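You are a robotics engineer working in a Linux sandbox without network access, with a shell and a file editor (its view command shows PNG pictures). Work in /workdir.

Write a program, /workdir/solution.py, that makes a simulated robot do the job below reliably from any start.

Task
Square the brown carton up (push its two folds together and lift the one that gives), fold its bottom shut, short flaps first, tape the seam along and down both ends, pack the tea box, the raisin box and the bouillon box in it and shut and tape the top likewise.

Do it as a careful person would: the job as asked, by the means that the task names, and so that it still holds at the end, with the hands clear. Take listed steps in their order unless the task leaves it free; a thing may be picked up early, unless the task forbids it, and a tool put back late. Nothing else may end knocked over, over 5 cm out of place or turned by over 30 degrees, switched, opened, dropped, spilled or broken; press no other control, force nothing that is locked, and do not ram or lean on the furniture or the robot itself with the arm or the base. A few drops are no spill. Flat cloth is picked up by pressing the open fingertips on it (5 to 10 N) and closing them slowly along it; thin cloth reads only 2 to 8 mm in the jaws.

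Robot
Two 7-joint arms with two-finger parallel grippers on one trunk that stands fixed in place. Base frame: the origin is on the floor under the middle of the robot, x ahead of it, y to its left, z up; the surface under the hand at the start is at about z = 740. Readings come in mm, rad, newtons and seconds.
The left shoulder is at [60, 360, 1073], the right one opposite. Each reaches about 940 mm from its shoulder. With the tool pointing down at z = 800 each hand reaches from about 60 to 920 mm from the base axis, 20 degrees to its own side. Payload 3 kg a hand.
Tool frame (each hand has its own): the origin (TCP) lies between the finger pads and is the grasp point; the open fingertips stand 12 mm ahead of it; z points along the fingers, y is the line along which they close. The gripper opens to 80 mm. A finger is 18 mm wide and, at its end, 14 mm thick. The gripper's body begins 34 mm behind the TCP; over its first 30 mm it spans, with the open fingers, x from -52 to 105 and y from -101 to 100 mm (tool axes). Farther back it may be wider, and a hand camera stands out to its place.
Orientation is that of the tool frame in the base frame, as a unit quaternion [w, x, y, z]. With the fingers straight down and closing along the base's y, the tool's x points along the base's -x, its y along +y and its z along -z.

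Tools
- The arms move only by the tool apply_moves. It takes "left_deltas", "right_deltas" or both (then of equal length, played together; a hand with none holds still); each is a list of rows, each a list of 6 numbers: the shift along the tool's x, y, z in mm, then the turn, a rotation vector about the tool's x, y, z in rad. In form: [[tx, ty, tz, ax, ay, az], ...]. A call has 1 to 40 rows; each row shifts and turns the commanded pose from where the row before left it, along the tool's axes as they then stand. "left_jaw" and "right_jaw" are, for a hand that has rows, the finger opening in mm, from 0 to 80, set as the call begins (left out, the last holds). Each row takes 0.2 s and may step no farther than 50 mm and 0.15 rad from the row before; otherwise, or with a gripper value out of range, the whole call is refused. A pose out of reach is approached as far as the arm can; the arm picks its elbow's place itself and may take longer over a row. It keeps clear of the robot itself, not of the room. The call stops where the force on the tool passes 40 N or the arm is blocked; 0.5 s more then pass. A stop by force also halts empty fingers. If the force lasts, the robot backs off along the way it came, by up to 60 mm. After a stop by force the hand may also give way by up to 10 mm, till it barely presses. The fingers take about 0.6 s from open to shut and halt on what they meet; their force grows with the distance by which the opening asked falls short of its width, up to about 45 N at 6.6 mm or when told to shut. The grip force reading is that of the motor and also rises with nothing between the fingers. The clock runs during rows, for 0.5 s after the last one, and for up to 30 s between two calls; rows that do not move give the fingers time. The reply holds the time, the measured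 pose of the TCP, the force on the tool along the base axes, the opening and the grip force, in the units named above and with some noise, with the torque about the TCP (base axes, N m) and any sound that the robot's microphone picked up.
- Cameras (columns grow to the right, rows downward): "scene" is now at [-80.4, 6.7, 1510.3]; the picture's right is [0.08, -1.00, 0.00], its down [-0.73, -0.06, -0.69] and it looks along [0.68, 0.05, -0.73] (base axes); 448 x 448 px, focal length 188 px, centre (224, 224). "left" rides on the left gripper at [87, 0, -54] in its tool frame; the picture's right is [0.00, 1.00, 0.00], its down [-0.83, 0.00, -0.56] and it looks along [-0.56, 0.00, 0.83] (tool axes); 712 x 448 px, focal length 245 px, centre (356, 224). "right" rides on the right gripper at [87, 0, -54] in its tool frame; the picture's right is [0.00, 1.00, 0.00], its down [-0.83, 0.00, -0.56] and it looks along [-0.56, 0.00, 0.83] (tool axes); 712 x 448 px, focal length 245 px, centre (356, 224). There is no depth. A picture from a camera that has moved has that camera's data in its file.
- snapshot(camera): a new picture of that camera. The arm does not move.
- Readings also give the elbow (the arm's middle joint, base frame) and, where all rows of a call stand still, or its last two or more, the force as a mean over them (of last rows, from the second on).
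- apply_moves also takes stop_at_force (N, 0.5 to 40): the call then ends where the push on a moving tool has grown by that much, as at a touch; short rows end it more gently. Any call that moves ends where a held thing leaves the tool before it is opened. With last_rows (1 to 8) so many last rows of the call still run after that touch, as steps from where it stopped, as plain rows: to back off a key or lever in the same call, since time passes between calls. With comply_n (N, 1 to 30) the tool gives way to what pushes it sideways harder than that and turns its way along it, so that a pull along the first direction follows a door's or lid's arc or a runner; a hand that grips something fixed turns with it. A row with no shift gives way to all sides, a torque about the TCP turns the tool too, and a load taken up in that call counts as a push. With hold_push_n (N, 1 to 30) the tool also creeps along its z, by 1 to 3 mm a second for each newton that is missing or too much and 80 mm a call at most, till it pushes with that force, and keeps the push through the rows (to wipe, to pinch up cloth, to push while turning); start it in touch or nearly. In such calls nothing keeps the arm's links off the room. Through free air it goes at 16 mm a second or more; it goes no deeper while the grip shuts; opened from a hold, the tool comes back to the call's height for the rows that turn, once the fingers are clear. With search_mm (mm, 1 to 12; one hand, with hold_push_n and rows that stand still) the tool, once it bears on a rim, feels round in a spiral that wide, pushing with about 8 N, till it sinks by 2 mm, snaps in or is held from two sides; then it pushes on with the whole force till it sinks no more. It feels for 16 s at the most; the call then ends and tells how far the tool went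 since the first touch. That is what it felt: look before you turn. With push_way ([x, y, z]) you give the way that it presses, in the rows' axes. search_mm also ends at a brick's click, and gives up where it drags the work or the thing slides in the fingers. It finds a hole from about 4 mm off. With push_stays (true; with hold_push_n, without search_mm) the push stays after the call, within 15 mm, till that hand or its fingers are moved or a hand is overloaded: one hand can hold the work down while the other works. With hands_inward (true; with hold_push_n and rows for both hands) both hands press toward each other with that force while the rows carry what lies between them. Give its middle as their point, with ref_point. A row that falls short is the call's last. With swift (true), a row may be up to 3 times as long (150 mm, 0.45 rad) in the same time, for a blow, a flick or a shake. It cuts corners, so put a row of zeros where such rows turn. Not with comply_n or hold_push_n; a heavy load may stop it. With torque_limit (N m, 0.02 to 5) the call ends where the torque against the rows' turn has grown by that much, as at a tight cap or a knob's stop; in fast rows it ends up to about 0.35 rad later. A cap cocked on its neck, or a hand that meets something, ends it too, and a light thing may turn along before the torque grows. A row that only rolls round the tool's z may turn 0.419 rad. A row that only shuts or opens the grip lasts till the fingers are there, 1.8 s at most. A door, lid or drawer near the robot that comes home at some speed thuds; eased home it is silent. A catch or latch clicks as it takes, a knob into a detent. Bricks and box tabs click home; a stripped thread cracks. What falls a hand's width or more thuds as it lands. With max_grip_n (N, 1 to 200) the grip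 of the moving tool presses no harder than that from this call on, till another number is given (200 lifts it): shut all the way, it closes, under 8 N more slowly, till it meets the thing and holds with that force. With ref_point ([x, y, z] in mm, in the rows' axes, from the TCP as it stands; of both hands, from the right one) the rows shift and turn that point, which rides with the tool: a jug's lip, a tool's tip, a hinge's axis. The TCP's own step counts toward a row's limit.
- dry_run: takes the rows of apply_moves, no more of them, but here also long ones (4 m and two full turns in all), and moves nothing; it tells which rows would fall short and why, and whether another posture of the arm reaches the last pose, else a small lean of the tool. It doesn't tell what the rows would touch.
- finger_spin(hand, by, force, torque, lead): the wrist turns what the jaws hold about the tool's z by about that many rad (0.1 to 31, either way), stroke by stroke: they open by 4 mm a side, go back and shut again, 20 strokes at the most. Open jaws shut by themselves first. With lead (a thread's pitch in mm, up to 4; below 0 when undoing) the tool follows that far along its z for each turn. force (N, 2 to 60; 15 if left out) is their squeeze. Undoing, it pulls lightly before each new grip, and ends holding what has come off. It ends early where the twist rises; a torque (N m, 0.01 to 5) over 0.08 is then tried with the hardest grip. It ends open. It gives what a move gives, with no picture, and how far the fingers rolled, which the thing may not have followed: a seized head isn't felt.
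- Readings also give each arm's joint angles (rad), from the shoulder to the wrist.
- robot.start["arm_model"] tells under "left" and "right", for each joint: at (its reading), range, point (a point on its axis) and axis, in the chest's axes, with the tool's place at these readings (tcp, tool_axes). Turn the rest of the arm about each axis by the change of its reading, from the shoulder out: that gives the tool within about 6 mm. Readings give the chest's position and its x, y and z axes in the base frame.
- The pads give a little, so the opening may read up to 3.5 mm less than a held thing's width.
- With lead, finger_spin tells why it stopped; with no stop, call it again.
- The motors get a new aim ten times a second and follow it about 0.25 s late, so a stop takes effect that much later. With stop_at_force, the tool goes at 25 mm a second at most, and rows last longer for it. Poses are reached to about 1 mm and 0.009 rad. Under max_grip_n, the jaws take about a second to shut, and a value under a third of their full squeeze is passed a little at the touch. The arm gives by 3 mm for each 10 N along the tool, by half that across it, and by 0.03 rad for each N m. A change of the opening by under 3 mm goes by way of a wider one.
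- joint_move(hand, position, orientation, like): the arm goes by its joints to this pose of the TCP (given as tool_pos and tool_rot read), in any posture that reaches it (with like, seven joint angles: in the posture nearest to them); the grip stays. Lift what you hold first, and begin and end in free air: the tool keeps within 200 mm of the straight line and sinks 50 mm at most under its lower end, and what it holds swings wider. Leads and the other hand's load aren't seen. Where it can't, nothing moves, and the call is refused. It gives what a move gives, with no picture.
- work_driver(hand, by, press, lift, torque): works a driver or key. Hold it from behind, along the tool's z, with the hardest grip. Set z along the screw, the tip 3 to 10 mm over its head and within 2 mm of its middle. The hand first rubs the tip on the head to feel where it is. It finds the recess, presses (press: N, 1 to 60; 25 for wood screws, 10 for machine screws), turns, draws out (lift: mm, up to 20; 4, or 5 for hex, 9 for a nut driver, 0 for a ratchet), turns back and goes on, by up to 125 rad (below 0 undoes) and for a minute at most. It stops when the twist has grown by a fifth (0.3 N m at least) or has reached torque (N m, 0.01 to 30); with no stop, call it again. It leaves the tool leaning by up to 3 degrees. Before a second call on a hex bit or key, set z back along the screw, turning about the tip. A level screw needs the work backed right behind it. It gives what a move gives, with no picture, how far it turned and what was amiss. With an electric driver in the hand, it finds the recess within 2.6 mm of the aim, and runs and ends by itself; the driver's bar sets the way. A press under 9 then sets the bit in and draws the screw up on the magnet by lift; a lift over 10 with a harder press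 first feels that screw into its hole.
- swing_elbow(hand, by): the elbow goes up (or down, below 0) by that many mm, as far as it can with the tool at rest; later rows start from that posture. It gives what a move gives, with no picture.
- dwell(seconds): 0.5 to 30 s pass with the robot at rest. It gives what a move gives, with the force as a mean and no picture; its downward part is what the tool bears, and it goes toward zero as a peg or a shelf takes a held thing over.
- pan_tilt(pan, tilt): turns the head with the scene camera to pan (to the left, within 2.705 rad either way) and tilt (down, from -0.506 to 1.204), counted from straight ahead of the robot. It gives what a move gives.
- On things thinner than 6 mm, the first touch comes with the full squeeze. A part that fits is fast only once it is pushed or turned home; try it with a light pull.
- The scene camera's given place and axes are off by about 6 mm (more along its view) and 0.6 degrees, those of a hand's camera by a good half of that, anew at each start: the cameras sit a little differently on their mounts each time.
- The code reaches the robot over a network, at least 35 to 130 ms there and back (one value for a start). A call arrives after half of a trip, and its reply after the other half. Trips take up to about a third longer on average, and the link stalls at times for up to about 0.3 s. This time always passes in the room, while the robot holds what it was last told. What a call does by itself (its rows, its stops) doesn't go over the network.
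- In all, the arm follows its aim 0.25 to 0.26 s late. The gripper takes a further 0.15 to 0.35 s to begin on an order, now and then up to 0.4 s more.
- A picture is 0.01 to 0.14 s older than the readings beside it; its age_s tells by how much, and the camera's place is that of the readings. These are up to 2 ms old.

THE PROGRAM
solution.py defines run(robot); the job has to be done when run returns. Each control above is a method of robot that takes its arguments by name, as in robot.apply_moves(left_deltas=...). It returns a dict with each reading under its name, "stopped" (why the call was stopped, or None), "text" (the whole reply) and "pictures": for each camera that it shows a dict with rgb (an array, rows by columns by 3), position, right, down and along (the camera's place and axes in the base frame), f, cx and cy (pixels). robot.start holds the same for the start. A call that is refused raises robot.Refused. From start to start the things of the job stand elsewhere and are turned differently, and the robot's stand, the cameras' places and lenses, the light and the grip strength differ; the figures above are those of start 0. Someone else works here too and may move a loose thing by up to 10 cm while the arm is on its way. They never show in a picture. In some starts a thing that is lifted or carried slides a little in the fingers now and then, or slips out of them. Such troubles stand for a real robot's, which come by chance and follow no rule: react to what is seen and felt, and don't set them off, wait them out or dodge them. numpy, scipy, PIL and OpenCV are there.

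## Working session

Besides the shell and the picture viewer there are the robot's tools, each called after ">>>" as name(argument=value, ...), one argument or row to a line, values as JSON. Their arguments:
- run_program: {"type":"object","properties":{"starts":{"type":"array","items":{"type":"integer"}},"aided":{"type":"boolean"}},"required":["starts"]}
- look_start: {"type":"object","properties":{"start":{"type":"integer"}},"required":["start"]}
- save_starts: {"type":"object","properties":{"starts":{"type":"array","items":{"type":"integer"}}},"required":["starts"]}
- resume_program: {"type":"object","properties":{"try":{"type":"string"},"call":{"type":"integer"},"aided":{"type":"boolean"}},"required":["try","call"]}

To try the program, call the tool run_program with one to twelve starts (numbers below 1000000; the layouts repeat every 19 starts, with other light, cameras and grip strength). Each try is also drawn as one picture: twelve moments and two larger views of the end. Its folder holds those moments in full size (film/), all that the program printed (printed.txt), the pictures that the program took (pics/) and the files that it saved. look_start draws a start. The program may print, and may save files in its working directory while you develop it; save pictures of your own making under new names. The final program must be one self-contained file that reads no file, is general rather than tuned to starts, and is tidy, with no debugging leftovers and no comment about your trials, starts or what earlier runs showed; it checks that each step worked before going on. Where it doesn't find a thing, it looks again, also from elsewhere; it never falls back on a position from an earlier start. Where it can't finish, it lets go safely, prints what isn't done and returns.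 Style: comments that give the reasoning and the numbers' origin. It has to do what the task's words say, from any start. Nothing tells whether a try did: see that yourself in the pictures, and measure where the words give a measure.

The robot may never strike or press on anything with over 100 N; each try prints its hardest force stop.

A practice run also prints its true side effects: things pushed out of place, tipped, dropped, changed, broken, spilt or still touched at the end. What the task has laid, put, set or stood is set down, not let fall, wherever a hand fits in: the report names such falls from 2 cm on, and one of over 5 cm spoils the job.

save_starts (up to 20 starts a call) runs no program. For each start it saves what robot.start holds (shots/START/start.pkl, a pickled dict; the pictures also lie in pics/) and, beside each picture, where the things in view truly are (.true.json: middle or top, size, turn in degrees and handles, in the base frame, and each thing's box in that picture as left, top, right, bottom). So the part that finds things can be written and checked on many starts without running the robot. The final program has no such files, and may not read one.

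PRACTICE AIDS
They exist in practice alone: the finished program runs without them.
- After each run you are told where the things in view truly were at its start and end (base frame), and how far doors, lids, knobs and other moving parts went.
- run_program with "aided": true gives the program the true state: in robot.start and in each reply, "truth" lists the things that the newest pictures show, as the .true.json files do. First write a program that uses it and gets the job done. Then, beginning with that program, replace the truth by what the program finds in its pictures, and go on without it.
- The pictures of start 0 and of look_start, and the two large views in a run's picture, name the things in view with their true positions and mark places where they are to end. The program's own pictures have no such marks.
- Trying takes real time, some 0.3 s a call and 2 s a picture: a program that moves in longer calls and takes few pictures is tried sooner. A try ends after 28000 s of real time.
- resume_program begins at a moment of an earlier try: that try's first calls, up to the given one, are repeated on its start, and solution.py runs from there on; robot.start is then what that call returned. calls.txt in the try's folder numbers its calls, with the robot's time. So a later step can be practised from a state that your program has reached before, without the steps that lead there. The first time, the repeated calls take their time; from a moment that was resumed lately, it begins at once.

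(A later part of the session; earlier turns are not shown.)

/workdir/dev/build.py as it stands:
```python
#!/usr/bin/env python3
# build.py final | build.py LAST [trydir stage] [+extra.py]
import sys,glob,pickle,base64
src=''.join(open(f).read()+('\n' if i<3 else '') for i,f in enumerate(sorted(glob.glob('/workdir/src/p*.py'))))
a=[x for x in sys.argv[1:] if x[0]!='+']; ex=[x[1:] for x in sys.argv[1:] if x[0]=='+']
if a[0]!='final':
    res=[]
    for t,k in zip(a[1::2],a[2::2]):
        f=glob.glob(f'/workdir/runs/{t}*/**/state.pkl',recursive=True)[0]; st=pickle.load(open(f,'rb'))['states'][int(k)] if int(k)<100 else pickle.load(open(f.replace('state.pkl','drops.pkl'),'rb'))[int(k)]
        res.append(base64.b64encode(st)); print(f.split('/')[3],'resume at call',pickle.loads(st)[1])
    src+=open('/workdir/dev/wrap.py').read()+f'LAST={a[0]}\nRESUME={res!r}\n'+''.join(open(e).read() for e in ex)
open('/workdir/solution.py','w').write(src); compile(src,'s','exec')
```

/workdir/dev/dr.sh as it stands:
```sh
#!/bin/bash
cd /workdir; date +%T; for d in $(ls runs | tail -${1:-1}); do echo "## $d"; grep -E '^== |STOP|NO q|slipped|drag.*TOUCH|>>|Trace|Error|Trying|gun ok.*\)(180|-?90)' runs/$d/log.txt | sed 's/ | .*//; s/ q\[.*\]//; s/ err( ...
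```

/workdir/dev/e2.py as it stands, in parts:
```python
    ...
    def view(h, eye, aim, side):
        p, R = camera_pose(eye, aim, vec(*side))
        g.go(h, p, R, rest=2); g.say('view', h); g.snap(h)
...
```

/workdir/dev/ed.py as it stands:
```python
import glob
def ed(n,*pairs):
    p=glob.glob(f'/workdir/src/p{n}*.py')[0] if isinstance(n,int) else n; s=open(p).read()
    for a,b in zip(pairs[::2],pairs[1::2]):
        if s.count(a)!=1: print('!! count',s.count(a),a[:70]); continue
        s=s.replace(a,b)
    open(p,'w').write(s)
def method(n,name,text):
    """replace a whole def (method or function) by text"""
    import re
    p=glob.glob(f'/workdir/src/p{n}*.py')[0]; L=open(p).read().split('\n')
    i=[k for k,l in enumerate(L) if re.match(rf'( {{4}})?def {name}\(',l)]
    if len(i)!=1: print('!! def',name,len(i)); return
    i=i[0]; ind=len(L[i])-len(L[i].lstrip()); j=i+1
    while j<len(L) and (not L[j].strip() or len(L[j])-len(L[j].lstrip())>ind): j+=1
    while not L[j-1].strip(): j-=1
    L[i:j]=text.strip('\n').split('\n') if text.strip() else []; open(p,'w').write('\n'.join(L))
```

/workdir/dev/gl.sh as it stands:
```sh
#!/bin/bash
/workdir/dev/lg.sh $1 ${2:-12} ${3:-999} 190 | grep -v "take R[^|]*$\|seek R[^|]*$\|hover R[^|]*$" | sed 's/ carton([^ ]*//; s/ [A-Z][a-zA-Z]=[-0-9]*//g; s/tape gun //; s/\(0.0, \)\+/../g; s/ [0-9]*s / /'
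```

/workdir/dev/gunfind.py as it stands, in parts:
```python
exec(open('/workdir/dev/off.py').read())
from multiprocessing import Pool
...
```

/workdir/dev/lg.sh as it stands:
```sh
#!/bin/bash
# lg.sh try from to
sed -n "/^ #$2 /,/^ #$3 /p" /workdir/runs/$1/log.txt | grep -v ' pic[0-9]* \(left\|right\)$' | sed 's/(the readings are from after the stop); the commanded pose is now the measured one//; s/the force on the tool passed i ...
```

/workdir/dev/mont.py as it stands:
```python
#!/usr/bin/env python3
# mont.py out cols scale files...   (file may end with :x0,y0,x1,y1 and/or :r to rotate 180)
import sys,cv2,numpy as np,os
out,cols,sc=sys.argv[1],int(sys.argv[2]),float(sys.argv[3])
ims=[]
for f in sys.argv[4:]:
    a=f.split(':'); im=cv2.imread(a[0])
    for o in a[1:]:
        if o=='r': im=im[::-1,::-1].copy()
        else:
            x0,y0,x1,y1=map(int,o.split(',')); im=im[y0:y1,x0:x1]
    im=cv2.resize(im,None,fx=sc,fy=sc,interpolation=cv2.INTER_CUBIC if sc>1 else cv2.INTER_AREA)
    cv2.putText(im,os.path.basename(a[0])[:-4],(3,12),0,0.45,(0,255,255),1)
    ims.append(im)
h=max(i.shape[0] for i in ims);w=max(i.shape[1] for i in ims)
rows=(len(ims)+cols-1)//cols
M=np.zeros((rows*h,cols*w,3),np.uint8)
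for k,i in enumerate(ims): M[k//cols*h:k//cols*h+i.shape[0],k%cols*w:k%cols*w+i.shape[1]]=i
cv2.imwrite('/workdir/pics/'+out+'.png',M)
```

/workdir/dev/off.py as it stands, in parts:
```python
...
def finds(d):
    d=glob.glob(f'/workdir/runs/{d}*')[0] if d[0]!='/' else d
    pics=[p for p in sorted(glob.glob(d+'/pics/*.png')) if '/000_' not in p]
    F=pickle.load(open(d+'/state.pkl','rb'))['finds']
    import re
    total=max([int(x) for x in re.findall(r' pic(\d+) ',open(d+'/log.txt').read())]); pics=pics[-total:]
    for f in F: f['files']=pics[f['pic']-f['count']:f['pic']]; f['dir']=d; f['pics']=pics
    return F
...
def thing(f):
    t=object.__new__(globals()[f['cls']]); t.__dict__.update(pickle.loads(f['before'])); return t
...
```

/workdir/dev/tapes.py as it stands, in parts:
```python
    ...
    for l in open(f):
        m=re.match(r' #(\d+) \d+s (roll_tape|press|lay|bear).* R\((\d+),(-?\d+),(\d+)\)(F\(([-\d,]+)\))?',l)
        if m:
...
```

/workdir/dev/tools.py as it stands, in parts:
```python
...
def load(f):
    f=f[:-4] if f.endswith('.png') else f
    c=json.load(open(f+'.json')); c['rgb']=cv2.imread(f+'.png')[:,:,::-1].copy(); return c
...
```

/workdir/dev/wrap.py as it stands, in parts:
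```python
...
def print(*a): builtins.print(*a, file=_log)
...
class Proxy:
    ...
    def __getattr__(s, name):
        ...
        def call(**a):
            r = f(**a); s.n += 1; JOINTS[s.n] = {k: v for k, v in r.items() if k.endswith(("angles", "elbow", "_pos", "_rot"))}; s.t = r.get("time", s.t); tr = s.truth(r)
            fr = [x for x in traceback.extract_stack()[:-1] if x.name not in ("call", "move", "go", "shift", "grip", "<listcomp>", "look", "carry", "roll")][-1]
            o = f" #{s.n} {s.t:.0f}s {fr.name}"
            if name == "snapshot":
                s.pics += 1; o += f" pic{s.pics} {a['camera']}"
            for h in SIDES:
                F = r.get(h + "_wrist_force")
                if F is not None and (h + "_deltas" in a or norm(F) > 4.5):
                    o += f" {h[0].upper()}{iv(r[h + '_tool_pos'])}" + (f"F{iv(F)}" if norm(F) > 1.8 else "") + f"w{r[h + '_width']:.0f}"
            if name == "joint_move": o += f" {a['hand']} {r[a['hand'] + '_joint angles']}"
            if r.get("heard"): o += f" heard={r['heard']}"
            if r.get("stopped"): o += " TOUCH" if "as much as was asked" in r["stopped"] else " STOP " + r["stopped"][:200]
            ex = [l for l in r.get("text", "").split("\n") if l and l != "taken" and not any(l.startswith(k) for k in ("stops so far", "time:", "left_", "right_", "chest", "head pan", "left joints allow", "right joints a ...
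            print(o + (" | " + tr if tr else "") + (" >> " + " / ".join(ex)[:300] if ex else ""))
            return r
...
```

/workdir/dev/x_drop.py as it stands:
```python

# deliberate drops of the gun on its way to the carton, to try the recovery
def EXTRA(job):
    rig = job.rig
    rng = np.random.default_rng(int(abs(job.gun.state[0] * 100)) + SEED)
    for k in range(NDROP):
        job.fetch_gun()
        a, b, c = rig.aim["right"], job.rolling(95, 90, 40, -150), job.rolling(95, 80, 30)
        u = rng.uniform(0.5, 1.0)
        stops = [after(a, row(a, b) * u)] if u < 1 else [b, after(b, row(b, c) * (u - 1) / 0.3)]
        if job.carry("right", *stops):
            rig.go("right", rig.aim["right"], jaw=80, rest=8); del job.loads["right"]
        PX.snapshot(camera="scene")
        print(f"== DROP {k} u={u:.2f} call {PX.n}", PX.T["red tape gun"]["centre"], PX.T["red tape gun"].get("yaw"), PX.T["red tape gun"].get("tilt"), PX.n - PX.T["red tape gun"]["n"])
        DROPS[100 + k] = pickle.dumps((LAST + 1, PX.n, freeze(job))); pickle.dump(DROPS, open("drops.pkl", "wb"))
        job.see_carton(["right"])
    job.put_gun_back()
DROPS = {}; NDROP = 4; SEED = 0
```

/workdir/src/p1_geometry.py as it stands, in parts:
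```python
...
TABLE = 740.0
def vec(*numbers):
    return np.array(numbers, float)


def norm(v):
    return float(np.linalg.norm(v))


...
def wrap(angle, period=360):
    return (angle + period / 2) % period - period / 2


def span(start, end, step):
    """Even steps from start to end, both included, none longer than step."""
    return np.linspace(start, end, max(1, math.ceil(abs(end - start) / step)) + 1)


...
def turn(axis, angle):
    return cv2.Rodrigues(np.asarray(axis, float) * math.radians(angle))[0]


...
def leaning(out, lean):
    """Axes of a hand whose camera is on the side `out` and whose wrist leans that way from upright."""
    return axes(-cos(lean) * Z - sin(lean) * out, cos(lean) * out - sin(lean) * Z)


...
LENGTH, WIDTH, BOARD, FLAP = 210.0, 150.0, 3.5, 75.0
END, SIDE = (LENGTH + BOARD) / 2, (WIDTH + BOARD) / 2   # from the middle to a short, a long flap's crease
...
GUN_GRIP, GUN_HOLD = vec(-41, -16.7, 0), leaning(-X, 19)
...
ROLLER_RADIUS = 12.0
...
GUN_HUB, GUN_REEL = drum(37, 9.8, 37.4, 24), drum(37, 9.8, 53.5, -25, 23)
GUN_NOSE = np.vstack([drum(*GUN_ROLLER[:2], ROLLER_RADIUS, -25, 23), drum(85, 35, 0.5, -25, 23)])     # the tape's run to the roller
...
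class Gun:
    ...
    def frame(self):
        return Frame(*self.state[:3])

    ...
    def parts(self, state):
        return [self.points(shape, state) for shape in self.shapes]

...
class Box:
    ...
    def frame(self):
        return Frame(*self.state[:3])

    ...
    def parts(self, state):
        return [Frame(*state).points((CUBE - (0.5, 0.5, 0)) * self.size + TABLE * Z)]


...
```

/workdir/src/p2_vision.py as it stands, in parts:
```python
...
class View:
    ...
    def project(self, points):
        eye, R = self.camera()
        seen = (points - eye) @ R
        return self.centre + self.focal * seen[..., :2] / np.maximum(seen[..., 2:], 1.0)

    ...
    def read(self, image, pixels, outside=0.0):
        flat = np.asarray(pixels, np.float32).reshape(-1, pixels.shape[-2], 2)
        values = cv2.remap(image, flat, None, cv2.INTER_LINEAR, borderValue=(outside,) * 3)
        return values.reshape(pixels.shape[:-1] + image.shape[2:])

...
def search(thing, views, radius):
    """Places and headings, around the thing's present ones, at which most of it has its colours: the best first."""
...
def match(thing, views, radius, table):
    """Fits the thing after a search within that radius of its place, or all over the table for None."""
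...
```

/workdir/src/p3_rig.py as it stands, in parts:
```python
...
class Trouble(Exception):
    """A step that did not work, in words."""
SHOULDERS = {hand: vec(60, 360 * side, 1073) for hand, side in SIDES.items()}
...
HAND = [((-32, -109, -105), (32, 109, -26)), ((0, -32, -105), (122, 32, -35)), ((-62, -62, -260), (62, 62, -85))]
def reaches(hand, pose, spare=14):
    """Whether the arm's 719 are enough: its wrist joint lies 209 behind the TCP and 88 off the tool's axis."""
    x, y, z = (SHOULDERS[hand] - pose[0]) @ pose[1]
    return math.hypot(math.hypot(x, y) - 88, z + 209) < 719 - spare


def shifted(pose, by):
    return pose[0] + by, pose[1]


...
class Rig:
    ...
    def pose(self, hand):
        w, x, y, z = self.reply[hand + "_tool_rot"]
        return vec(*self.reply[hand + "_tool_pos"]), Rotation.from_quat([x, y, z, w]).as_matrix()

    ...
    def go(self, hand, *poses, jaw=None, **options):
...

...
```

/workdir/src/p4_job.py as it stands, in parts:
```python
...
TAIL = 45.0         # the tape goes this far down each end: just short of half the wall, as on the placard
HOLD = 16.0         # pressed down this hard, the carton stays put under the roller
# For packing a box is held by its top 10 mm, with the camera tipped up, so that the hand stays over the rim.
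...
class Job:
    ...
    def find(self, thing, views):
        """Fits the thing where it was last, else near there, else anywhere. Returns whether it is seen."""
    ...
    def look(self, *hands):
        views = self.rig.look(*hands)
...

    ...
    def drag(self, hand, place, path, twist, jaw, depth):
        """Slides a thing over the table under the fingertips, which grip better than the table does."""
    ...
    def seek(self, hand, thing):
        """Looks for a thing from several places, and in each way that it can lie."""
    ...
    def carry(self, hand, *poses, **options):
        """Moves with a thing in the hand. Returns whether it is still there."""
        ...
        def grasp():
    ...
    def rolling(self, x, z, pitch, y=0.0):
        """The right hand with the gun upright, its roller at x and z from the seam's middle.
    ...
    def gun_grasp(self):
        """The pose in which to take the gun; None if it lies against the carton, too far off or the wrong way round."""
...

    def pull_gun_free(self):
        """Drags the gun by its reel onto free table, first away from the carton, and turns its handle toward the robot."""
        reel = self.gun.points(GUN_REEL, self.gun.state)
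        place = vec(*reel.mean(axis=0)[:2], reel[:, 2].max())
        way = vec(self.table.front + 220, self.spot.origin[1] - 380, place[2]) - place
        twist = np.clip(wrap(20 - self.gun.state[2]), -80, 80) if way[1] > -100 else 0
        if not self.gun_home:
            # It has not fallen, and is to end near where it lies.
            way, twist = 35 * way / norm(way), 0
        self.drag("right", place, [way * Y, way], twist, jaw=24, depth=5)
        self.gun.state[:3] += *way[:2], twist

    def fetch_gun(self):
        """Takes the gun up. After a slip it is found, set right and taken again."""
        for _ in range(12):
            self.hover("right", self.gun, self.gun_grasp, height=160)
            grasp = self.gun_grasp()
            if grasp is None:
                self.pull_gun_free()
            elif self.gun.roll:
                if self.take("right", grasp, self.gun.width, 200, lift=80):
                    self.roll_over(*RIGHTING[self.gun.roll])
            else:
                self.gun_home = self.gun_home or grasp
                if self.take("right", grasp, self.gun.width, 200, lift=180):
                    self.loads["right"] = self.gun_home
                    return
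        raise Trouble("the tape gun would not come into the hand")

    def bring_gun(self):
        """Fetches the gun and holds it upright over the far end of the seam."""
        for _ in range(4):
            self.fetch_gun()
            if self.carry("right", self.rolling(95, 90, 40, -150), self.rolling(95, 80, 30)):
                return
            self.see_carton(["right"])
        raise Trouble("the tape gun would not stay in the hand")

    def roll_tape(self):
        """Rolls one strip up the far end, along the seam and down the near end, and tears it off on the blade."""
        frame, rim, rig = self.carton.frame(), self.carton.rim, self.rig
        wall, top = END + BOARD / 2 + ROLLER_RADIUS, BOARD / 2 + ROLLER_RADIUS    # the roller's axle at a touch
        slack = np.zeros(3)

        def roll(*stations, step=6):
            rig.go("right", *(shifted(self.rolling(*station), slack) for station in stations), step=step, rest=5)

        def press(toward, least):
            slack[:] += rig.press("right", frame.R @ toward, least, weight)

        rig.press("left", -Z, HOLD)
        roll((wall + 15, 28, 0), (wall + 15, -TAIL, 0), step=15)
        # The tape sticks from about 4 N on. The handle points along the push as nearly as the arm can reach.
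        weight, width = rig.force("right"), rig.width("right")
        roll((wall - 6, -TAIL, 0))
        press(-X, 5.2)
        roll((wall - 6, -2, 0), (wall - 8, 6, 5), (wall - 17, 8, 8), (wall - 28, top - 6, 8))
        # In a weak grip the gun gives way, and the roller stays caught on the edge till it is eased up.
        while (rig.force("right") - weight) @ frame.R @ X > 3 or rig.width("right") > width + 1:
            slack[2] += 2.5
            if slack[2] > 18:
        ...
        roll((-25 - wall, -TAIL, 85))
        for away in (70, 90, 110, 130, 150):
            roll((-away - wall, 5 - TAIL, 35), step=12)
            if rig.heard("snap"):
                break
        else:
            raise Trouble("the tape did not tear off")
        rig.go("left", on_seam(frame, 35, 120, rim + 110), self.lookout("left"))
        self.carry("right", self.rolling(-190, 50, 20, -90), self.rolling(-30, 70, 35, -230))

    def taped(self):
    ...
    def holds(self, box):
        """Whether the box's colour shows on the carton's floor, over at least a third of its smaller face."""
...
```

```bash
cd /workdir && dev/gl.sh 073_start84 288 316 | sed 's/ L([^ ]*//; s/q\[.*\]//' | cut -c1-130; python3 dev/mont.py m 2 0.65 runs/073_start84/f{280,289,313,315}*.jpg
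```

```text
 #288 hover R(764,-262,1051)w80
  FIND#289 ok q[0.62, 0.17, 0.17, 0.08, 0.16, 0.62, 0.62, 0.43, 0.17, 0.11, 0.05, ..0.18, 0.27, 0.34, 0.08, 0.35, 0.19, 0.18, 0.18
 #290 drag R(757,-283,877)w24
 #291 drag R(758,-288,812)F(0,-2,4)w24 TOUCH | gun(767,-256,768)y-105t177 
 #292 drag R(760,-409,810)F(-3,3,10)w24 | gun(771,-377,769)y-106t180 
 #293 drag R(759,-409,935)w24 | gun(772,-375,767)y-106t176 
 #294 hover R(769,-377,1049)w80
  FIND#295 ok q[0.6, ..0.18, 0.11, 0.24, 0.62, 0.43, 0.6, 0.32, 0.13, ..0.15, 0.16, 0.37, 0.37, 0.05, 0.35, 0.2, 0.18, 0.17, ..0.3
 #296 drag R(759,-410,876)w24
 #297 drag R(758,-413,810)w24 TOUCH | gun(774,-373,769)y-106t179 
 #298 drag R(760,-404,810)F(0,3,8)w24 | gun(725,-380,769)y-27t180 
 #299 drag R(758,-405,936)w24 | gun(724,-378,767)y-28t176 
 #300 hover R(724,-336,926)w80
  FIND#301 ok q[0.18, ..0.19, 0.18, 0.2, 0.09, 0.76, 0.74, ..0.16, 0.08, ..0.19, 0.18, 0.2, ..0.09, 0.11, 0.1, 0.08, 0.23, 0.28, .
 #302 hover R(679,-333,929)w80
  FIND#303 ok  (721,-374,-388,3)180 err(-3.0 4.0 0.4)
 #304 take R(678,-332,809)w38
 #305 take R(675,-332,766)w38
 #306 take R(675,-331,766)w22 | gun(725,-377,767)y-28t176 
 #307 take R(677,-330,844)F(1,-1,-4)w22 | gun(727,-375,845)y-27t177 
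 #308 lower R(688,-480,894)F(-1,0,-4)w22 | gun(738,-476,849)y0t90 
 #309 lower R(689,-479,864)w22 TOUCH | gun(738,-475,818)y1t90 
 #310 release R(689,-479,864)w80 | gun(720,-475,812)y1t90 
 #311 roll_over R(691,-634,978)w80 | gun(696,-547,807)y57t90 
 #312 hover R(692,-465,928)w80 | gun(663,-597,789)y57t90 
  FIND#313 ok q[0.1, ..0.1, 0.06, ..0.08, 0.09, 0.12, ..0.11, ..0.21, 0.12, 0.11, ..0.16, 0.19, 0.07, 0.16, 0.16, 0.1, ..0.46, 0.1
 #314 hover R(646,-631,951)w80
  FIND#315 ok q[0.68, 0.09, 0.67, 0.25, 0.45, 0.17, 0.68, 0.69, ..0.15, 0.17, 0.17, 0.14, 0.18, 0.2, 0.1, 0.13, 0.13, 0.67, 0.67, 
 #316 hover R(530,-584,934)w80
```

View /workdir/pics/m.png

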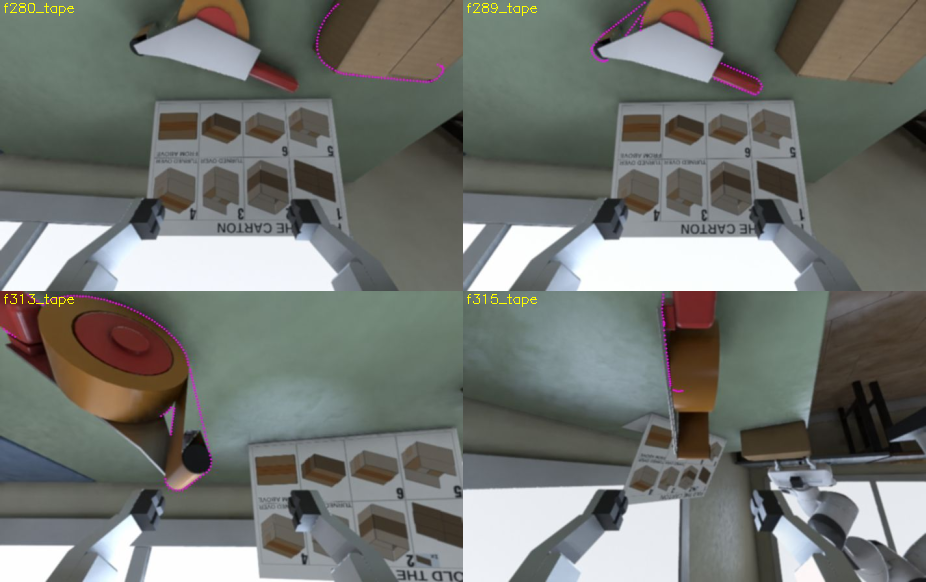

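```bash
cd /workdir && cat > /tmp/e6.py <<'EOF'
import sys; sys.path.insert(0,'/workdir/dev')
from ed import ed, method
method(4,'beside','')
ed(3,'''def on_seam(''','''def overlooking(hand, place):
    """An upright hand, over all that stands on the table, whose camera has the place near the middle of its picture."""
    out = (SHOULDERS[hand] - place) * (1, 1, 0)
    return place + max(90, norm(out) - 760) * out / norm(out) + 1000 * Z, leaning(out / norm(out), 0)


def on_seam(''')
method(4,'hover','''
    def hover(self, hand, thing, grasp, height=110):
        """Follows a thing till a picture shows it where it was thought: from over its grasp, if there is one."""
        for _ in range(6):
            before, pose = thing.state.copy(), grasp()
            self.rig.go(hand, shifted(pose, height * Z) if pose else overlooking(hand, thing.frame().origin), jaw=80)
            if not self.find(thing, self.look(hand)):
                self.seek(hand, thing)
            elif norm(thing.state - before) < 12:
                return
        raise Trouble(f"the {thing.name} does not stay in its place")
''')
ed(4,'''            self.hover("right", self.gun, self.gun_grasp, height=160)
''','''            # Only the red hub is sure to be known from close by.
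            self.hover("right", self.gun, lambda: not self.gun.roll and self.gun_grasp(), height=160)
''','self.rig.go(hand, shifted(pose, 45 * Z), jaw=width + 16, step=20)','self.rig.go(hand, shifted(pose, 110 * Z), shifted(pose, 45 * Z), jaw=width + 16, step=20)')
ed(2,'''        shown = max(view.holds(view.project(np.vstack(thing.parts(thing.state)))).mean() for view in views)
        fits.append((quality * min(1, shown / 0.6), thing.state))
''','''        shown = min(max(view.holds(view.project(part)).mean() for view in views) for part in thing.parts(thing.state)[:2])
        fits.append((quality * min(1, shown / 0.3), thing.state))
''')
EOF
python3 /tmp/e6.py; python3 dev/build.py 7 072_start84 100 070_start83 8 070_start85 19 070_start94 19 070_start77 8 +dev/x_drop.py >/dev/null
```

```text
(no output)
```

>>> resume_program(
  try="072_start84",
  call=271,
  aided=true,
)

```text
start 84: the program ran to its end; ended at 1035 s after 156 calls; force stops 0; side effects: carton back top is still touched; carton front top is still touched; picture: runs/074_start84/film.png
truly, at the start (base frame, mm): brown carton middle [645.0, -267.0, 742.0], turned -66.0 degrees; tea box middle [647.0, 82.0, 760.0], turned 167.0 degrees; brown carton inside top [605.0, -285.0, 818.0], turned -66.0 degrees; raisin box middle [622.0, -84.0, 755.0], turned -161.0 degrees; bouillon box middle [772.0, 46.0, 756.0], turned 171.0 degrees; brown carton back bottom flap middle [624.0, -440.0, 751.0], turned to 0.0 degrees (shut 90.0, open 0.0); brown carton front bottom flap middle [564.0, -303.0, 742.0], turned to 0.0 degrees (shut 90.0, open 0.0); brown carton left bottom flap middle [556.0, -273.0, 748.0], turned to 0.0 degrees (shut 90.0, open 0.0); brown carton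 back wall middle [705.0, -404.0, 751.0], turned to 178.0 degrees (shut 90.0, open 0.0); brown carton left wall middle [633.0, -239.0, 748.0], turned to 2.0 degrees (shut 90.0, open 0.0); brown carton back top flap middle [787.0, -369.0, 751.0], turned to 0.0 degrees (shut 90.0, open 0.0); brown carton left top flap middle [711.0, -205.0, 748.0], turned to 0.0 degrees (shut 90.0, open 0.0); brown carton front top flap middle [727.0, -231.0, 742.0], turned to 0.0 degrees (shut 90.0, open 0.0)
truly, at the end (base frame, mm): brown carton middle [640.0, 46.0, 792.0], turned 1.0 degrees; brown carton left top flap middle [576.0, -30.0, 840.0], turned to 89.3 degrees (shut 90.0, open 0.0); brown carton front top flap middle [641.0, 9.0, 854.0], turned to 74.1 degrees (shut 90.0, open 0.0); brown carton back top flap middle [648.0, -71.0, 855.0], turned to 71.7 degrees (shut 90.0, open 0.0); brown carton left wall middle [538.0, -33.0, 792.0], turned to 87.4 degrees (shut 90.0, open 0.0); brown carton back wall middle [649.0, -108.0, 792.0], turned to 92.6 degrees (shut 90.0, open 0.0); brown carton right wall middle [751.0, -29.0, 792.0], turned to 87.4 degrees (shut 90.0, open 0.0); red tape gun middle [784.0, -223.0, 789.0], turned 146.0 degrees; leaflet middle [998.0, -198.0, 873.0], turned -81.0 degrees
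truly, parts that move: brown carton back bottom flap turns from 90 (shut) to 0 (open) degrees: 0 at the start, 0 to 90 on the way, 90 at the end; brown carton front bottom flap turns from 90 (shut) to 0 (open) degrees: 0 at the start, 0 to 0 on the way, 0 at the end; brown carton left bottom flap turns from 90 (shut) to 0 (open) degrees: 0 at the start, 0 to 0 on the way, 0 at the end; brown carton back wall turns from 90 (shut) to 0 (open) degrees: 178 at the start, 92.6 to 178 on the way, 92.6 at the end; brown carton left wall turns from 90 (shut) to 0 (open) degrees: 2 at the start, 2 to 87.4 on the way, 87.4 at the end; brown carton back top flap turns from 90 (shut) to 0 (open) degrees: 0 at the start, 0 to 90.3 on the way, 71.7 at the end; brown carton left top flap turns from 90 (shut) to 0 (open) degrees: 0 at the start, 0 to 90 on the way, 89.3 at the end; brown carton front top flap turns from 90 (shut) to 0 (open) degrees: 0 at the start, 0 to 90.3 on the way, 74.1 at the end
FAIL 8 Trouble('the tape gun would not come into the hand')
```

```bash
cd /workdir && dev/dr.sh
```

```text
23:58:54
## 074_start84
  FIND#273 tape gun NO (738,-698,-14,0)
  FIND#276 tape gun NO (738,-698,-14,0)
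  FIND#278 tape gun ok (765,-256,-105,3)180
  FIND#280 tape gun ok (765,-254,-105,4)180
 #282 599s drag R(756,-288,812)F(0,-1,2)w24 TOUCH
  FIND#286 tape gun ok (769,-371,-106,0)180
 #288 612s drag R(756,-410,811)w24 TOUCH
  FIND#292 tape gun ok (719,-378,-26,2)180
  FIND#294 tape gun ok (719,-380,-25,-1)180
  FIND#304 tape gun ok (667,-566,54,22)-90
  FIND#306 tape gun ok (667,-567,54,22)-90
== DROP 0 u=0.94 call 325 [784.0, -223.0, 789.0] 146.0 90 0
  FIND#330 tape gun ok (784,-224,148,22)-90
  FIND#332 tape gun ok (787,-226,147,23)-90
 #334 708s drag R(766,-204,868)w23 TOUCH
  FIND#338 tape gun ok (784,-225,147,21)-90
  FIND#340 tape gun ok (784,-225,147,22)-90
 #342 737s drag R(763,-202,870)w24 TOUCH
  FIND#346 tape gun ok (783,-224,147,21)-90
  FIND#348 tape gun ok (784,-224,146,22)-90
 #350 766s drag R(764,-200,871)w24 TOUCH
  FIND#354 tape gun ok (784,-224,147,21)-90
  FIND#356 tape gun ok (787,-226,147,23)-90
 #358 796s drag R(765,-203,869)w25 TOUCH
  FIND#362 tape gun ok (784,-224,147,21)-90
  FIND#364 tape gun ok (787,-226,147,23)-90
 #366 825s drag R(766,-204,868)w24 TOUCH
  FIND#370 tape gun ok (784,-225,147,21)-90
  FIND#372 tape gun ok (787,-226,147,22)-90
 #374 854s drag R(764,-202,870)w24 TOUCH
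  FIND#378 tape gun ok (784,-224,147,21)-90
  FIND#380 tape gun ok (788,-226,147,23)-90
 #382 884s drag R(765,-204,868)w24 TOUCH
  FIND#386 tape gun ok (783,-224,147,21)-90
  FIND#388 tape gun ok (787,-226,147,23)-90
 #390 914s drag R(766,-202,870)w24 TOUCH
  FIND#394 tape gun ok (784,-224,147,21)-90
  FIND#396 tape gun ok (788,-226,147,23)-90
 #398 943s drag R(765,-203,869)w24 TOUCH
  FIND#402 tape gun ok (784,-224,147,21)-90
  FIND#404 tape gun ok (787,-226,147,23)-90
 #406 972s drag R(766,-202,869)w24 TOUCH
  FIND#410 tape gun ok (784,-224,147,21)-90
  FIND#412 tape gun ok (788,-226,147,23)-90
 #414 1000s drag R(765,-202,869)w24 TOUCH
  FIND#418 tape gun ok (783,-224,147,21)-90
  FIND#420 tape gun ok (788,-225,147,23)-90
 #422 1028s drag R(767,-200,870)w24 TOUCH
== FAIL in 8: Trouble('the tape gun would not come into the hand')
```

```bash
cd /workdir && dev/gl.sh 074_start84 322 344 | sed 's/q\[.*\]//' | cut -c1-150; python3 dev/mont.py m 2 0.65 runs/074_start84/f{332,304}*.jpg
```

```text
 #322 take L(599,-30,865)F(0,2,6)w80 R(681,-505,949)F(0,0,-3)w22 | gun(724,-493,949)y-7t1 
 #323 EXTRA L(599,-30,865)F(0,0,5)w80 R(650,-200,1085)F(-1,-1,-4)w22 | gun(690,-200,1067)y-4t84 
 #324 EXTRA L(599,-30,865)F(0,1,5)w80 R(650,-200,1084)w80 heard=thud | gun(784,-223,789)y146t90 leaflet(998,-198,873)y-81 
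 #325 EXTRA pic12 scene
== DROP 0 u=0.94 call 325 [784.0, -223.0, 789.0] 146.0 90 0
 #326 see_carton L(599,-30,865)F(0,0,5)w80 R(578,-171,1034)w0
 #327 unwind L(599,-30,865)F(1,1,4)w80 right [-0.195, -0.028, 0.504, 2.25, 0.302, 0.757, -1.03]
  FIND#328 carton ok  (645,-30,1,93,90,90,87,88)
 #329 hover L(599,-30,865)F(0,1,4)w80 R(683,-507,929)w80
  FIND#330 ok q[..0.08, ..0.16, 0.11, 0.13, ..0.14, 0.06, 0.1, ..0.07, ..0.0
 #331 hover L(599,-30,865)F(-1,0,5)w80 R(695,-239,998)w80
  FIND#332 ok q[0.62, 0.37, 0.62, 0.2, 0.26, 0.26, 0.62, 0.63, 0.11, 0.18, 0.16, 0.1, 0.35, 0.35, 0.35, 0.3, 0.12, 0.13, 0.61, 0.62, 0.07, 0.24, 0.18,
 #333 drag L(599,-30,865)F(0,1,5)w80 R(766,-203,924)w24
 #334 drag L(599,-30,866)F(1,1,4)w80 R(766,-204,868)w23 TOUCH
 #335 drag L(599,-30,866)F(1,2,5)w80 R(759,-407,863)w24
 #336 drag L(599,-30,866)F(0,1,4)w80 R(759,-406,994)w24
  FIND#338 ok q[..0.08, 0.11, 0.05, 0.11, 0.09, ..0.09, 0.11, 0.08, 0.1, 0.09, ..0.08, 0.28, 0.07, 0.03, 0.08, 0
 #339 hover L(599,-30,866)F(0,-1,4)w80 R(694,-241,1002)w80
  FIND#340 ok q[0.59, 0.35, 0.59, 0.23, 0.26, 0.29, 0.59, 0.6, 0.11, 0.25, 0.17, 0.08, 0.34, 0.36, 0.34, 0.31, 0.12, 0.13, 0.64, 0.63, 0.09, 0.24, 0.1
 #341 drag R(761,-202,924)w24
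 #342 drag R(763,-202,870)w24 TOUCH
 #343 drag L(598,-30,868)F(1,1,5)w80 R(758,-409,864)w24
 #344 drag L(598,-30,868)F(0,0,5)w79 R(758,-409,995)w24
```

View /workdir/pics/m.png

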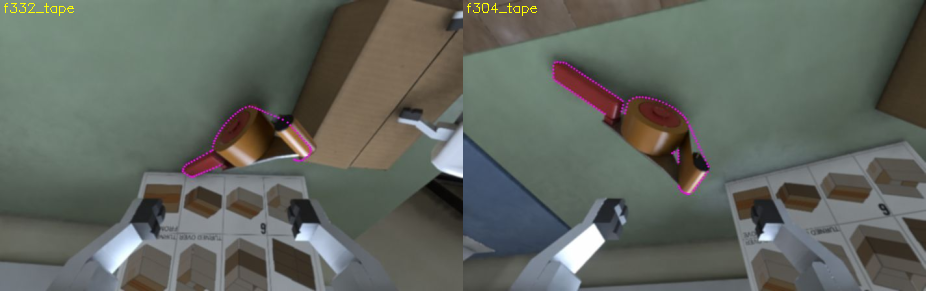

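```bash
cd /workdir && cat > /tmp/e7.py <<'EOF'
import sys; sys.path.insert(0,'/workdir/dev')
from ed import ed, method
method(4,'gets_to','''
    def gets_to(self, hand, pose, **margin):
        """Whether the arm reaches a pose at which the hand, fingers apart, is clear of the things on the table."""
        grid = np.array(list(itertools.product(np.linspace(0, 1, 9), repeat=3)))
        blocks = [part for thing in [self.carton] + self.boxes for part in thing.parts(thing.state)]
        points = np.vstack([part[0] + grid @ (part[[1, 2, 4]] - part[0]) for part in blocks]
                           + [self.gun.points(GUN_NOSE, self.gun.state)])
        local = (points[points[:, 2] > TABLE + 12] - pose[0]) @ pose[1]
        brushes = any(np.all((low < local) & (local < high), axis=1).any() for low, high in HAND)
        return reaches(hand, pose, **margin) and not brushes
''')
EOF
python3 /tmp/e7.py; python3 dev/build.py 7 074_start84 100 070_start83 8 070_start85 19 070_start94 19 070_start77 8 +dev/x_drop.py >/dev/null
```

```text
(no output)
```

>>> resume_program(
  try="074_start84",
  call=325,
  aided=true,
)

```text
start 84: the program ran to its end; ended at 937 s after 79 calls; force stops 1, the hardest at 40 N; side effects: carton back top is still touched; carton front top is still touched; picture: runs/075_start84/film.png
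truly, at the start (base frame, mm): brown carton middle [645.0, -267.0, 742.0], turned -66.0 degrees; tea box middle [647.0, 82.0, 760.0], turned 167.0 degrees; brown carton inside top [605.0, -285.0, 818.0], turned -66.0 degrees; raisin box middle [622.0, -84.0, 755.0], turned -161.0 degrees; bouillon box middle [772.0, 46.0, 756.0], turned 171.0 degrees; brown carton back bottom flap middle [624.0, -440.0, 751.0], turned to 0.0 degrees (shut 90.0, open 0.0); brown carton front bottom flap middle [564.0, -303.0, 742.0], turned to 0.0 degrees (shut 90.0, open 0.0); brown carton left bottom flap middle [556.0, -273.0, 748.0], turned to 0.0 degrees (shut 90.0, open 0.0); brown carton back wall middle [705.0, -404.0, 751.0], turned to 178.0 degrees (shut 90.0, open 0.0); brown carton left wall middle [633.0, -239.0, 748.0], turned to 2.0 degrees (shut 90.0, open 0.0); brown carton back top flap middle [787.0, -369.0, 751.0], turned to 0.0 degrees (shut 90.0, open 0.0); brown carton left top flap middle [711.0, -205.0, 748.0], turned to 0.0 degrees (shut 90.0, open 0.0); brown carton front top flap middle [727.0, -231.0, 742.0], turned to 0.0 degrees (shut 90.0, open 0.0)
truly, at the end (base frame, mm): brown carton middle [640.0, 46.0, 792.0], turned 1.0 degrees; raisin box middle [586.0, -31.0, 762.0], turned 92.0 degrees; brown carton left top flap middle [576.0, -30.0, 840.0], turned to 89.4 degrees (shut 90.0, open 0.0); brown carton front top flap middle [641.0, 9.0, 851.0], turned to 78.7 degrees (shut 90.0, open 0.0); red tape gun middle [800.0, -414.0, 789.0], turned 155.0 degrees; brown carton back top flap middle [648.0, -70.0, 851.0], turned to 77.9 degrees (shut 90.0, open 0.0); brown carton left wall middle [538.0, -33.0, 792.0], turned to 87.4 degrees (shut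 90.0, open 0.0); brown carton back wall middle [649.0, -107.0, 792.0], turned to 92.6 degrees (shut 90.0, open 0.0); leaflet middle [1030.0, -194.0, 873.0], turned -80.0 degrees
truly, parts that move: brown carton back bottom flap turns from 90 (shut) to 0 (open) degrees: 0 at the start, 0 to 90 on the way, 90 at the end; brown carton front bottom flap turns from 90 (shut) to 0 (open) degrees: 0 at the start, 0 to 0 on the way, 0 at the end; brown carton left bottom flap turns from 90 (shut) to 0 (open) degrees: 0 at the start, 0 to 0 on the way, 0 at the end; brown carton back wall turns from 90 (shut) to 0 (open) degrees: 178 at the start, 92.6 to 178 on the way, 92.6 at the end; brown carton left wall turns from 90 (shut) to 0 (open) degrees: 2 at the start, 2 to 87.4 on the way, 87.4 at the end; brown carton back top flap turns from 90 (shut) to 0 (open) degrees: 0 at the start, 0 to 90.3 on the way, 77.9 at the end; brown carton left top flap turns from 90 (shut) to 0 (open) degrees: 0 at the start, 0 to 90 on the way, 89.4 at the end; brown carton front top flap turns from 90 (shut) to 0 (open) degrees: 0 at the start, 0 to 90.3 on the way, 78.7 at the end
FAIL 8 Trouble('stopped in row 33 (right hand): the force on the tool passed its limit at 40 N (the readings are from after the stop); the commanded pose is
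```

>>> resume_program(
  try="070_start77",
  call=120,
  aided=true,
)

```text
start 77: the program ran to its end; ended at 466 s after 111 calls; force stops 0; side effects: carton back bottom is still touched; carton front bottom is still touched; picture: runs/076_start77/film.png
truly, at the start (base frame, mm): brown carton middle [773.0, -269.0, 742.0], turned -111.0 degrees; tea box middle [723.0, 14.0, 760.0], turned 32.0 degrees; brown carton inside top [731.0, -253.0, 818.0], turned -111.0 degrees; raisin box middle [832.0, -16.0, 755.0], turned -99.0 degrees; bouillon box middle [746.0, 189.0, 756.0], turned 85.0 degrees; brown carton back bottom flap middle [635.0, -376.0, 751.0], turned to 0.0 degrees (shut 90.0, open 0.0); brown carton right bottom flap middle [628.0, -405.0, 744.0], turned to -0.0 degrees (shut 90.0, open 0.0); brown carton front bottom flap middle [690.0, -237.0, 742.0], turned to 0.0 degrees (shut 90.0, open 0.0); brown carton back wall middle [718.0, -409.0, 751.0], turned to 178.0 degrees (shut 90.0, open 0.0); brown carton left bottom flap middle [705.0, -210.0, 748.0], turned to 0.0 degrees (shut 90.0, open 0.0); brown carton left wall middle [784.0, -241.0, 748.0], turned to 2.0 degrees (shut 90.0, open 0.0); brown carton back top flap middle [801.0, -441.0, 751.0], turned to 0.0 degrees (shut 90.0, open 0.0)
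truly, at the end (base frame, mm): brown carton middle [691.0, 47.0, 866.0], turned 179.0 degrees; tea box middle [621.0, 283.0, 760.0], turned 90.0 degrees; raisin box middle [778.0, 292.0, 755.0], turned -90.0 degrees; bouillon box middle [701.0, 295.0, 756.0], turned 90.0 degrees; brown carton right bottom flap middle [618.0, -31.0, 914.0], turned to 89.2 degrees (shut 90.0, open 0.0); brown carton back bottom flap middle [683.0, -71.0, 929.0], turned to 72.3 degrees (shut 90.0, open 0.0); brown carton front bottom flap middle [691.0, 10.0, 928.0], turned to 73.9 degrees (shut 90.0, open 0.0); brown carton right wall middle [580.0, -29.0, 866.0], turned to 87.4 degrees (shut 90.0, open 0.0); red tape gun middle [837.0, -406.0, 769.0], turned 169.0 degrees; brown carton right top flap middle [580.0, -29.0, 782.0], turned to 0.0 degrees (shut 90.0, open 0.0); leaflet middle [1079.0, -216.0, 873.0], turned -85.0 degrees
truly, parts that move: brown carton back bottom flap turns from 90 (shut) to 0 (open) degrees: 0 at the start, 0 to 90.3 on the way, 72.3 at the end; brown carton right bottom flap turns from 90 (shut) to 0 (open) degrees: -0 at the start, -0 to 90 on the way, 89.2 at the end; brown carton front bottom flap turns from 90 (shut) to 0 (open) degrees: 0 at the start, 0 to 90.3 on the way, 73.9 at the end; brown carton back wall turns from 90 (shut) to 0 (open) degrees: 178 at the start, 92.5 to 178 on the way, 92.6 at the end; brown carton left bottom flap turns from 90 (shut) to 0 (open) degrees: 0 at the start, 0 to 90 on the way, 89.7 at the end; brown carton left wall turns from 90 (shut) to 0 (open) degrees: 2 at the start, 2 to 87.4 on the way, 87.4 at the end; brown carton back top flap turns from 90 (shut) to 0 (open) degrees: 0 at the start, 0 to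 2.9 on the way, 1.5 at the end; brown carton right wall turns from 90 (shut) to 0 (open) degrees: 87.5 at the start, 87.4 to 87.5 on the way, 87.4 at the end
FAIL 8 Trouble('the tape gun would not come into the hand')
```

```bash
cd /workdir && dev/dr.sh 2 | sed 's/tape gun //; s/  FIND//' | awk '/^#[0-9]/{printf "%s; ",$0; next}{print}'
```

```text
00:13:32
## 075_start84
#327 ok (784,-225,148,22)-90; #329 ok (787,-226,147,23)-90;  #331 704s drag R(757,-206,861)w24 TOUCH
#335 NO (781,-432,147,23)-90; #338 NO (781,-432,147,23)-90; #340 NO (781,-432,147,23)-90; #342 ok (766,-331,172,5)180; #344 ok (765,-330,172,5)180;  #346 772s drag R(735,-308,810)w24 TOUCH
#350 ok (744,-454,96,5)180; #352 ok (743,-455,96,6)180; #362 ok (651,-564,47,21)-90; #364 ok (651,-565,47,22)-90; == DROP 0 u=0.93 call 383 [840.0, -206.0, 808.0] 161.0 90 0
#387 NO (723,-499,-7,0); #390 NO (723,-499,-7,0); #392 NO (723,-499,-7,0); #394 NO (723,-499,-7,0); #396 ok (840,-207,161,-7)-90; #398 ok (840,-207,161,-7)-90;  #400 930s drag R(814,-191,860)F(-2,0,0)w24 TOUCH
 #401 937s drag R(796,-408,859)w24 STOP stopped in row 33 (right hand): the force on the tool passed its limit at 40 N 
== FAIL in 8: Trouble('stopped in row 33 (right hand): the force on the tool passed its limit at 40 N 
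## 076_start77
== DROP 0 u=0.87 call 129 [819.0, -192.0, 769.0] 174.0 0 0
#133 NO (878,-641,-4,0);  #140 292s drag R(782,-200,813)w24 TOUCH
 #146 309s drag R(809,-402,810)w24 TOUCH
 #154 324s drag R(813,-406,810)w24 TOUCH
 #162 339s drag R(814,-404,810)w24 TOUCH
 #170 354s drag R(807,-401,810)w24 TOUCH
 #178 370s drag R(817,-406,810)w24 TOUCH
 #186 385s drag R(813,-404,810)w24 TOUCH
 #194 400s drag R(817,-405,810)w24 TOUCH
 #202 416s drag R(812,-404,810)w24 TOUCH
 #210 431s drag R(811,-404,810)w24 TOUCH
 #218 446s drag R(810,-404,810)w24 TOUCH
 #226 461s drag R(809,-404,810)w24 TOUCH
== FAIL in 8: Trouble('the would not come into the hand')
```

```bash
cd /workdir && cat > /tmp/t4.py <<'EOF'
exec(open('/workdir/dev/off.py').read())
import re
for d in sorted(glob.glob('/workdir/runs/057*')+glob.glob('/workdir/runs/063*')+glob.glob('/workdir/runs/070*')):
    J=pickle.load(open(d+'/state.pkl','rb')).get('joints',{}); out=[]; ref=None; prev=''
    for l in open(d+'/log.txt'):
        m=re.match(r' #(\d+) \d+s (\w+)',l)
        if not m: continue
        n,fn=int(m[1]),m[2]
        for nm,h in (('gun','right'),('raisin','left'),('bouillon','left'),('tea','left')):
            g=re.search(nm+r'\((\d+),(-?\d+),(\d+)\)',l); w=re.search(h[0].upper()+r'\([^ ]*w(\d+)',l)
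            if not g or not w or n not in J or h+'_tool_pos' not in J[n]: continue
            q=J[n][h+'_tool_rot']; R=Rotation.from_quat([*q[1:],q[0]]).as_matrix(); c=(vec(*map(int,g.groups()))-J[n][h+'_tool_pos'])@R
            if norm(c)>70: continue
            if fn=='take' and int(g[3])>795: ref=(nm,c)
            elif ref and ref[0]==nm and (fn in('fetch_gun','stow','lower') or fn=='roll_tape' and prev!='roll_tape' and first) and 'TOUCH' not in l and 'STOP' not in l:
                e=c-ref[1]
                if norm(e)>2.5: out.append(f"{nm}#{n}{fn[:4]}{np.round(e).astype(int).tolist()}".replace(' ',''))
        if fn=='fetch_gun': first=True
        if fn=='roll_tape': first=False
        prev=fn
    print(d[14:],*out)
EOF
python3 /tmp/t4.py
```

```text
057_start50 gun#145lowe[-4,1,1]
057_start57 gun#160lowe[-5,1,0] gun#200lowe[-7,-1,5]
057_start58
057_start59 gun#151lowe[-8,0,-1]
057_start60 raisin#194stow[-1,-1,2]
057_start61
063_start50 bouillon#185stow[0,0,3]
063_start57
063_start62 gun#136lowe[-3,-1,1] gun#216lowe[-3,0,1]
063_start67 tea#275stow[-1,0,6]
063_start68 tea#238stow[-1,0,4]
063_start70 tea#219stow[-1,0,5]
063_start72 bouillon#217stow[-1,-1,3]
063_start73 gun#142lowe[-3,1,1]
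063_start75
070_start59
070_start75 gun#155lowe[-2,0,2]
070_start77
070_start82 tea#228stow[-1,-1,3]
070_start83 bouillon#227stow[-1,1,3]
070_start84
070_start85
070_start90
070_start94 raisin#192stow[0,0,7]
```

```bash
cd /workdir && cat > /tmp/e8.py <<'EOF'
import sys; sys.path.insert(0,'/workdir/dev')
from ed import ed, method
method(4,'pull_gun_free','''
    def pull_gun_free(self):
        """Drags the gun by its reel onto free table, first away from the carton. There its handle is swung round."""
        gun = self.gun
        reel = gun.points(GUN_REEL, gun.state)
        top = vec(*reel.mean(axis=0)[:2], reel[:, 2].max())
        way = vec(self.table.front + 170, self.spot.origin[1] - 400, top[2]) - top
        if norm(way) > 70:
            if not self.gun_home:
                way *= 35 / norm(way)       # it has not fallen, so it is to end near where it lies
            self.drag("right", top, [way * Y, way], 0, jaw=16, depth=4)
            gun.state[:2] += way[:2]
        else:
            end, swing = gun.points(GUN_GRIP - 80 * X, gun.state) + 8 * Z, np.clip(wrap(20 - gun.state[2]), -110, 110)
            self.drag("right", end, [turn(Z, by) @ (end - top) + top - end for by in span(0, swing, 15)], 0, jaw=0, depth=4)
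            gun.state[2] += swing
''')
ed(4,'''self.gun.points(GUN_NOSE, self.gun.state)])''','''self.gun.points(np.vstack([GUN_NOSE, GUN_REEL[GUN_REEL[:, 0] > 20]]), self.gun.state)])''',
'''self.gun.width, 200, lift=180):''','''self.gun.width, 200, lift=60):''',
'''        """Fetches the gun and holds it upright over the far end of the seam."""
''','''        """Fetches the gun and brings it round to the carton's far end, upright."""
''','''self.carry("right", self.rolling(95, 90, 40, -150), self.rolling(95, 80, 30)):''',
'''self.carry("right", self.rolling(AT_WALL, LOW - self.carton.rim, 40, -260),
                          self.rolling(AT_WALL + 25, -TAIL, 15, -110), self.rolling(AT_WALL + 15, -TAIL, 0)):''',
'''        wall, top = END + BOARD / 2 + ROLLER_RADIUS, BOARD / 2 + ROLLER_RADIUS    # the roller's axle at a touch
        slack = np.zeros(3)
''','''        wall, top, slack = AT_WALL, AT_WALL - END, np.zeros(3)
''','''        roll((wall + 15, 28, 0), (wall + 15, -TAIL, 0), step=15)
''','''        roll((wall + 15, -TAIL, 0))
''','''        self.carry("right", self.rolling(-190, 50, 20, -90), self.rolling(-30, 70, 35, -230))
''','''        self.carry("right", self.rolling(-165, 5 - TAIL, 25, -125), self.rolling(-20, LOW - rim, 35, -240),
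                   shifted(self.gun_home, 60 * Z))
''','''HOLD = 16.0 ''','''AT_WALL = END + BOARD / 2 + ROLLER_RADIUS   # from the carton's middle to the roller's axle when it touches an end
LOW = TABLE + 55.0  # the roller's height on the way: the gun is heavy, and is carried no higher than need be
HOLD = 16.0 ''')
ed('/workdir/dev/x_drop.py','''job.rolling(95, 90, 40, -150), job.rolling(95, 80, 30)''','''job.rolling(AT_WALL, LOW - job.carton.rim, 40, -260), job.rolling(AT_WALL + 25, -TAIL, 15, -110)''','rng.uniform(0.5, 1.0)','(0.5, 0.8, 1.0, 1.15)[k] + rng.uniform(-0.08, 0.08)',
'''jaw=80, rest=8); del''','''jaw=80, rest=8); rig.go("right", rig.aim["right"], jaw=0, rest=6); del''')
EOF
python3 /tmp/e8.py; python3 dev/build.py 7 070_start84 19 070_start77 8 +dev/x_drop.py
```

```text
070_start84 resume at call 262
070_start77 resume at call 120
```

>>> resume_program(
  try="070_start77",
  call=120,
  aided=true,
)

```text
start 77: the program ran to its end; ended at 442 s after 75 calls; force stops 1, the hardest at 40 N; side effects: tape gun on the floor; carton back bottom is still touched; carton front bottom is still touched; picture: runs/077_start77/film.png
truly, at the start (base frame, mm): brown carton middle [773.0, -269.0, 742.0], turned -111.0 degrees; tea box middle [723.0, 14.0, 760.0], turned 32.0 degrees; brown carton inside top [731.0, -253.0, 818.0], turned -111.0 degrees; raisin box middle [832.0, -16.0, 755.0], turned -99.0 degrees; bouillon box middle [746.0, 189.0, 756.0], turned 85.0 degrees; brown carton back bottom flap middle [635.0, -376.0, 751.0], turned to 0.0 degrees (shut 90.0, open 0.0); brown carton right bottom flap middle [628.0, -405.0, 744.0], turned to -0.0 degrees (shut 90.0, open 0.0); brown carton front bottom flap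 middle [690.0, -237.0, 742.0], turned to 0.0 degrees (shut 90.0, open 0.0); brown carton back wall middle [718.0, -409.0, 751.0], turned to 178.0 degrees (shut 90.0, open 0.0); brown carton left bottom flap middle [705.0, -210.0, 748.0], turned to 0.0 degrees (shut 90.0, open 0.0); brown carton left wall middle [784.0, -241.0, 748.0], turned to 2.0 degrees (shut 90.0, open 0.0); brown carton back top flap middle [801.0, -441.0, 751.0], turned to 0.0 degrees (shut 90.0, open 0.0)
truly, at the end (base frame, mm): brown carton middle [695.0, 58.0, 866.0], turned 178.0 degrees; tea box middle [621.0, 283.0, 760.0], turned 90.0 degrees; brown carton inside top [692.0, -19.0, 911.0], turned 178.0 degrees; raisin box middle [778.0, 292.0, 755.0], turned -90.0 degrees; bouillon box middle [701.0, 295.0, 756.0], turned 90.0 degrees; brown carton right bottom flap middle [623.0, -17.0, 913.0], turned to 89.6 degrees (shut 90.0, open 0.0); brown carton back bottom flap middle [690.0, -58.0, 918.0], turned to 89.2 degrees (shut 90.0, open 0.0); brown carton front bottom flap middle [694.0, 20.0, 918.0], turned to 89.2 degrees (shut 90.0, open 0.0); brown carton right wall middle [585.0, -16.0, 866.0], turned to 89.5 degrees (shut 90.0, open 0.0); brown carton back wall middle [689.0, -96.0, 866.0], turned to 90.5 degrees (shut 90.0, open 0.0); brown carton left bottom flap middle [760.0, -21.0, 913.0], turned to 89.6 degrees (shut 90.0, open 0.0); brown carton right top flap middle [585.0, -15.0, 782.0], turned to 0.0 degrees (shut 90.0, open 0.0); brown carton back top flap middle [689.0, -95.0, 778.0], turned to 0.5 degrees (shut 90.0, open 0.0)
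truly, parts that move: brown carton back bottom flap turns from 90 (shut) to 0 (open) degrees: 0 at the start, 0 to 90.3 on the way, 89.2 at the end; brown carton right bottom flap turns from 90 (shut) to 0 (open) degrees: -0 at the start, -0 to 90 on the way, 89.6 at the end; brown carton front bottom flap turns from 90 (shut) to 0 (open) degrees: 0 at the start, 0 to 90.3 on the way, 89.2 at the end; brown carton back wall turns from 90 (shut) to 0 (open) degrees: 178 at the start, 90.3 to 178 on the way, 90.5 at the end; brown carton left bottom flap turns from 90 (shut) to 0 (open) degrees: 0 at the start, 0 to 90 on the way, 89.6 at the end; brown carton left wall turns from 90 (shut) to 0 (open) degrees: 2 at the start, 2 to 89.7 on the way, 89.5 at the end; brown carton back top flap turns from 90 (shut) to 0 (open) degrees: 0 at the start, -1.1 to 2.9 on the way, 0.5 at the end; brown carton right wall turns from 90 (shut) to 0 (open) degrees: 87.5 at the start, 87.4 to 89.7 on the way, 89.5 at the end
FAIL 8 Trouble('the tape gun is not to be seen')
```

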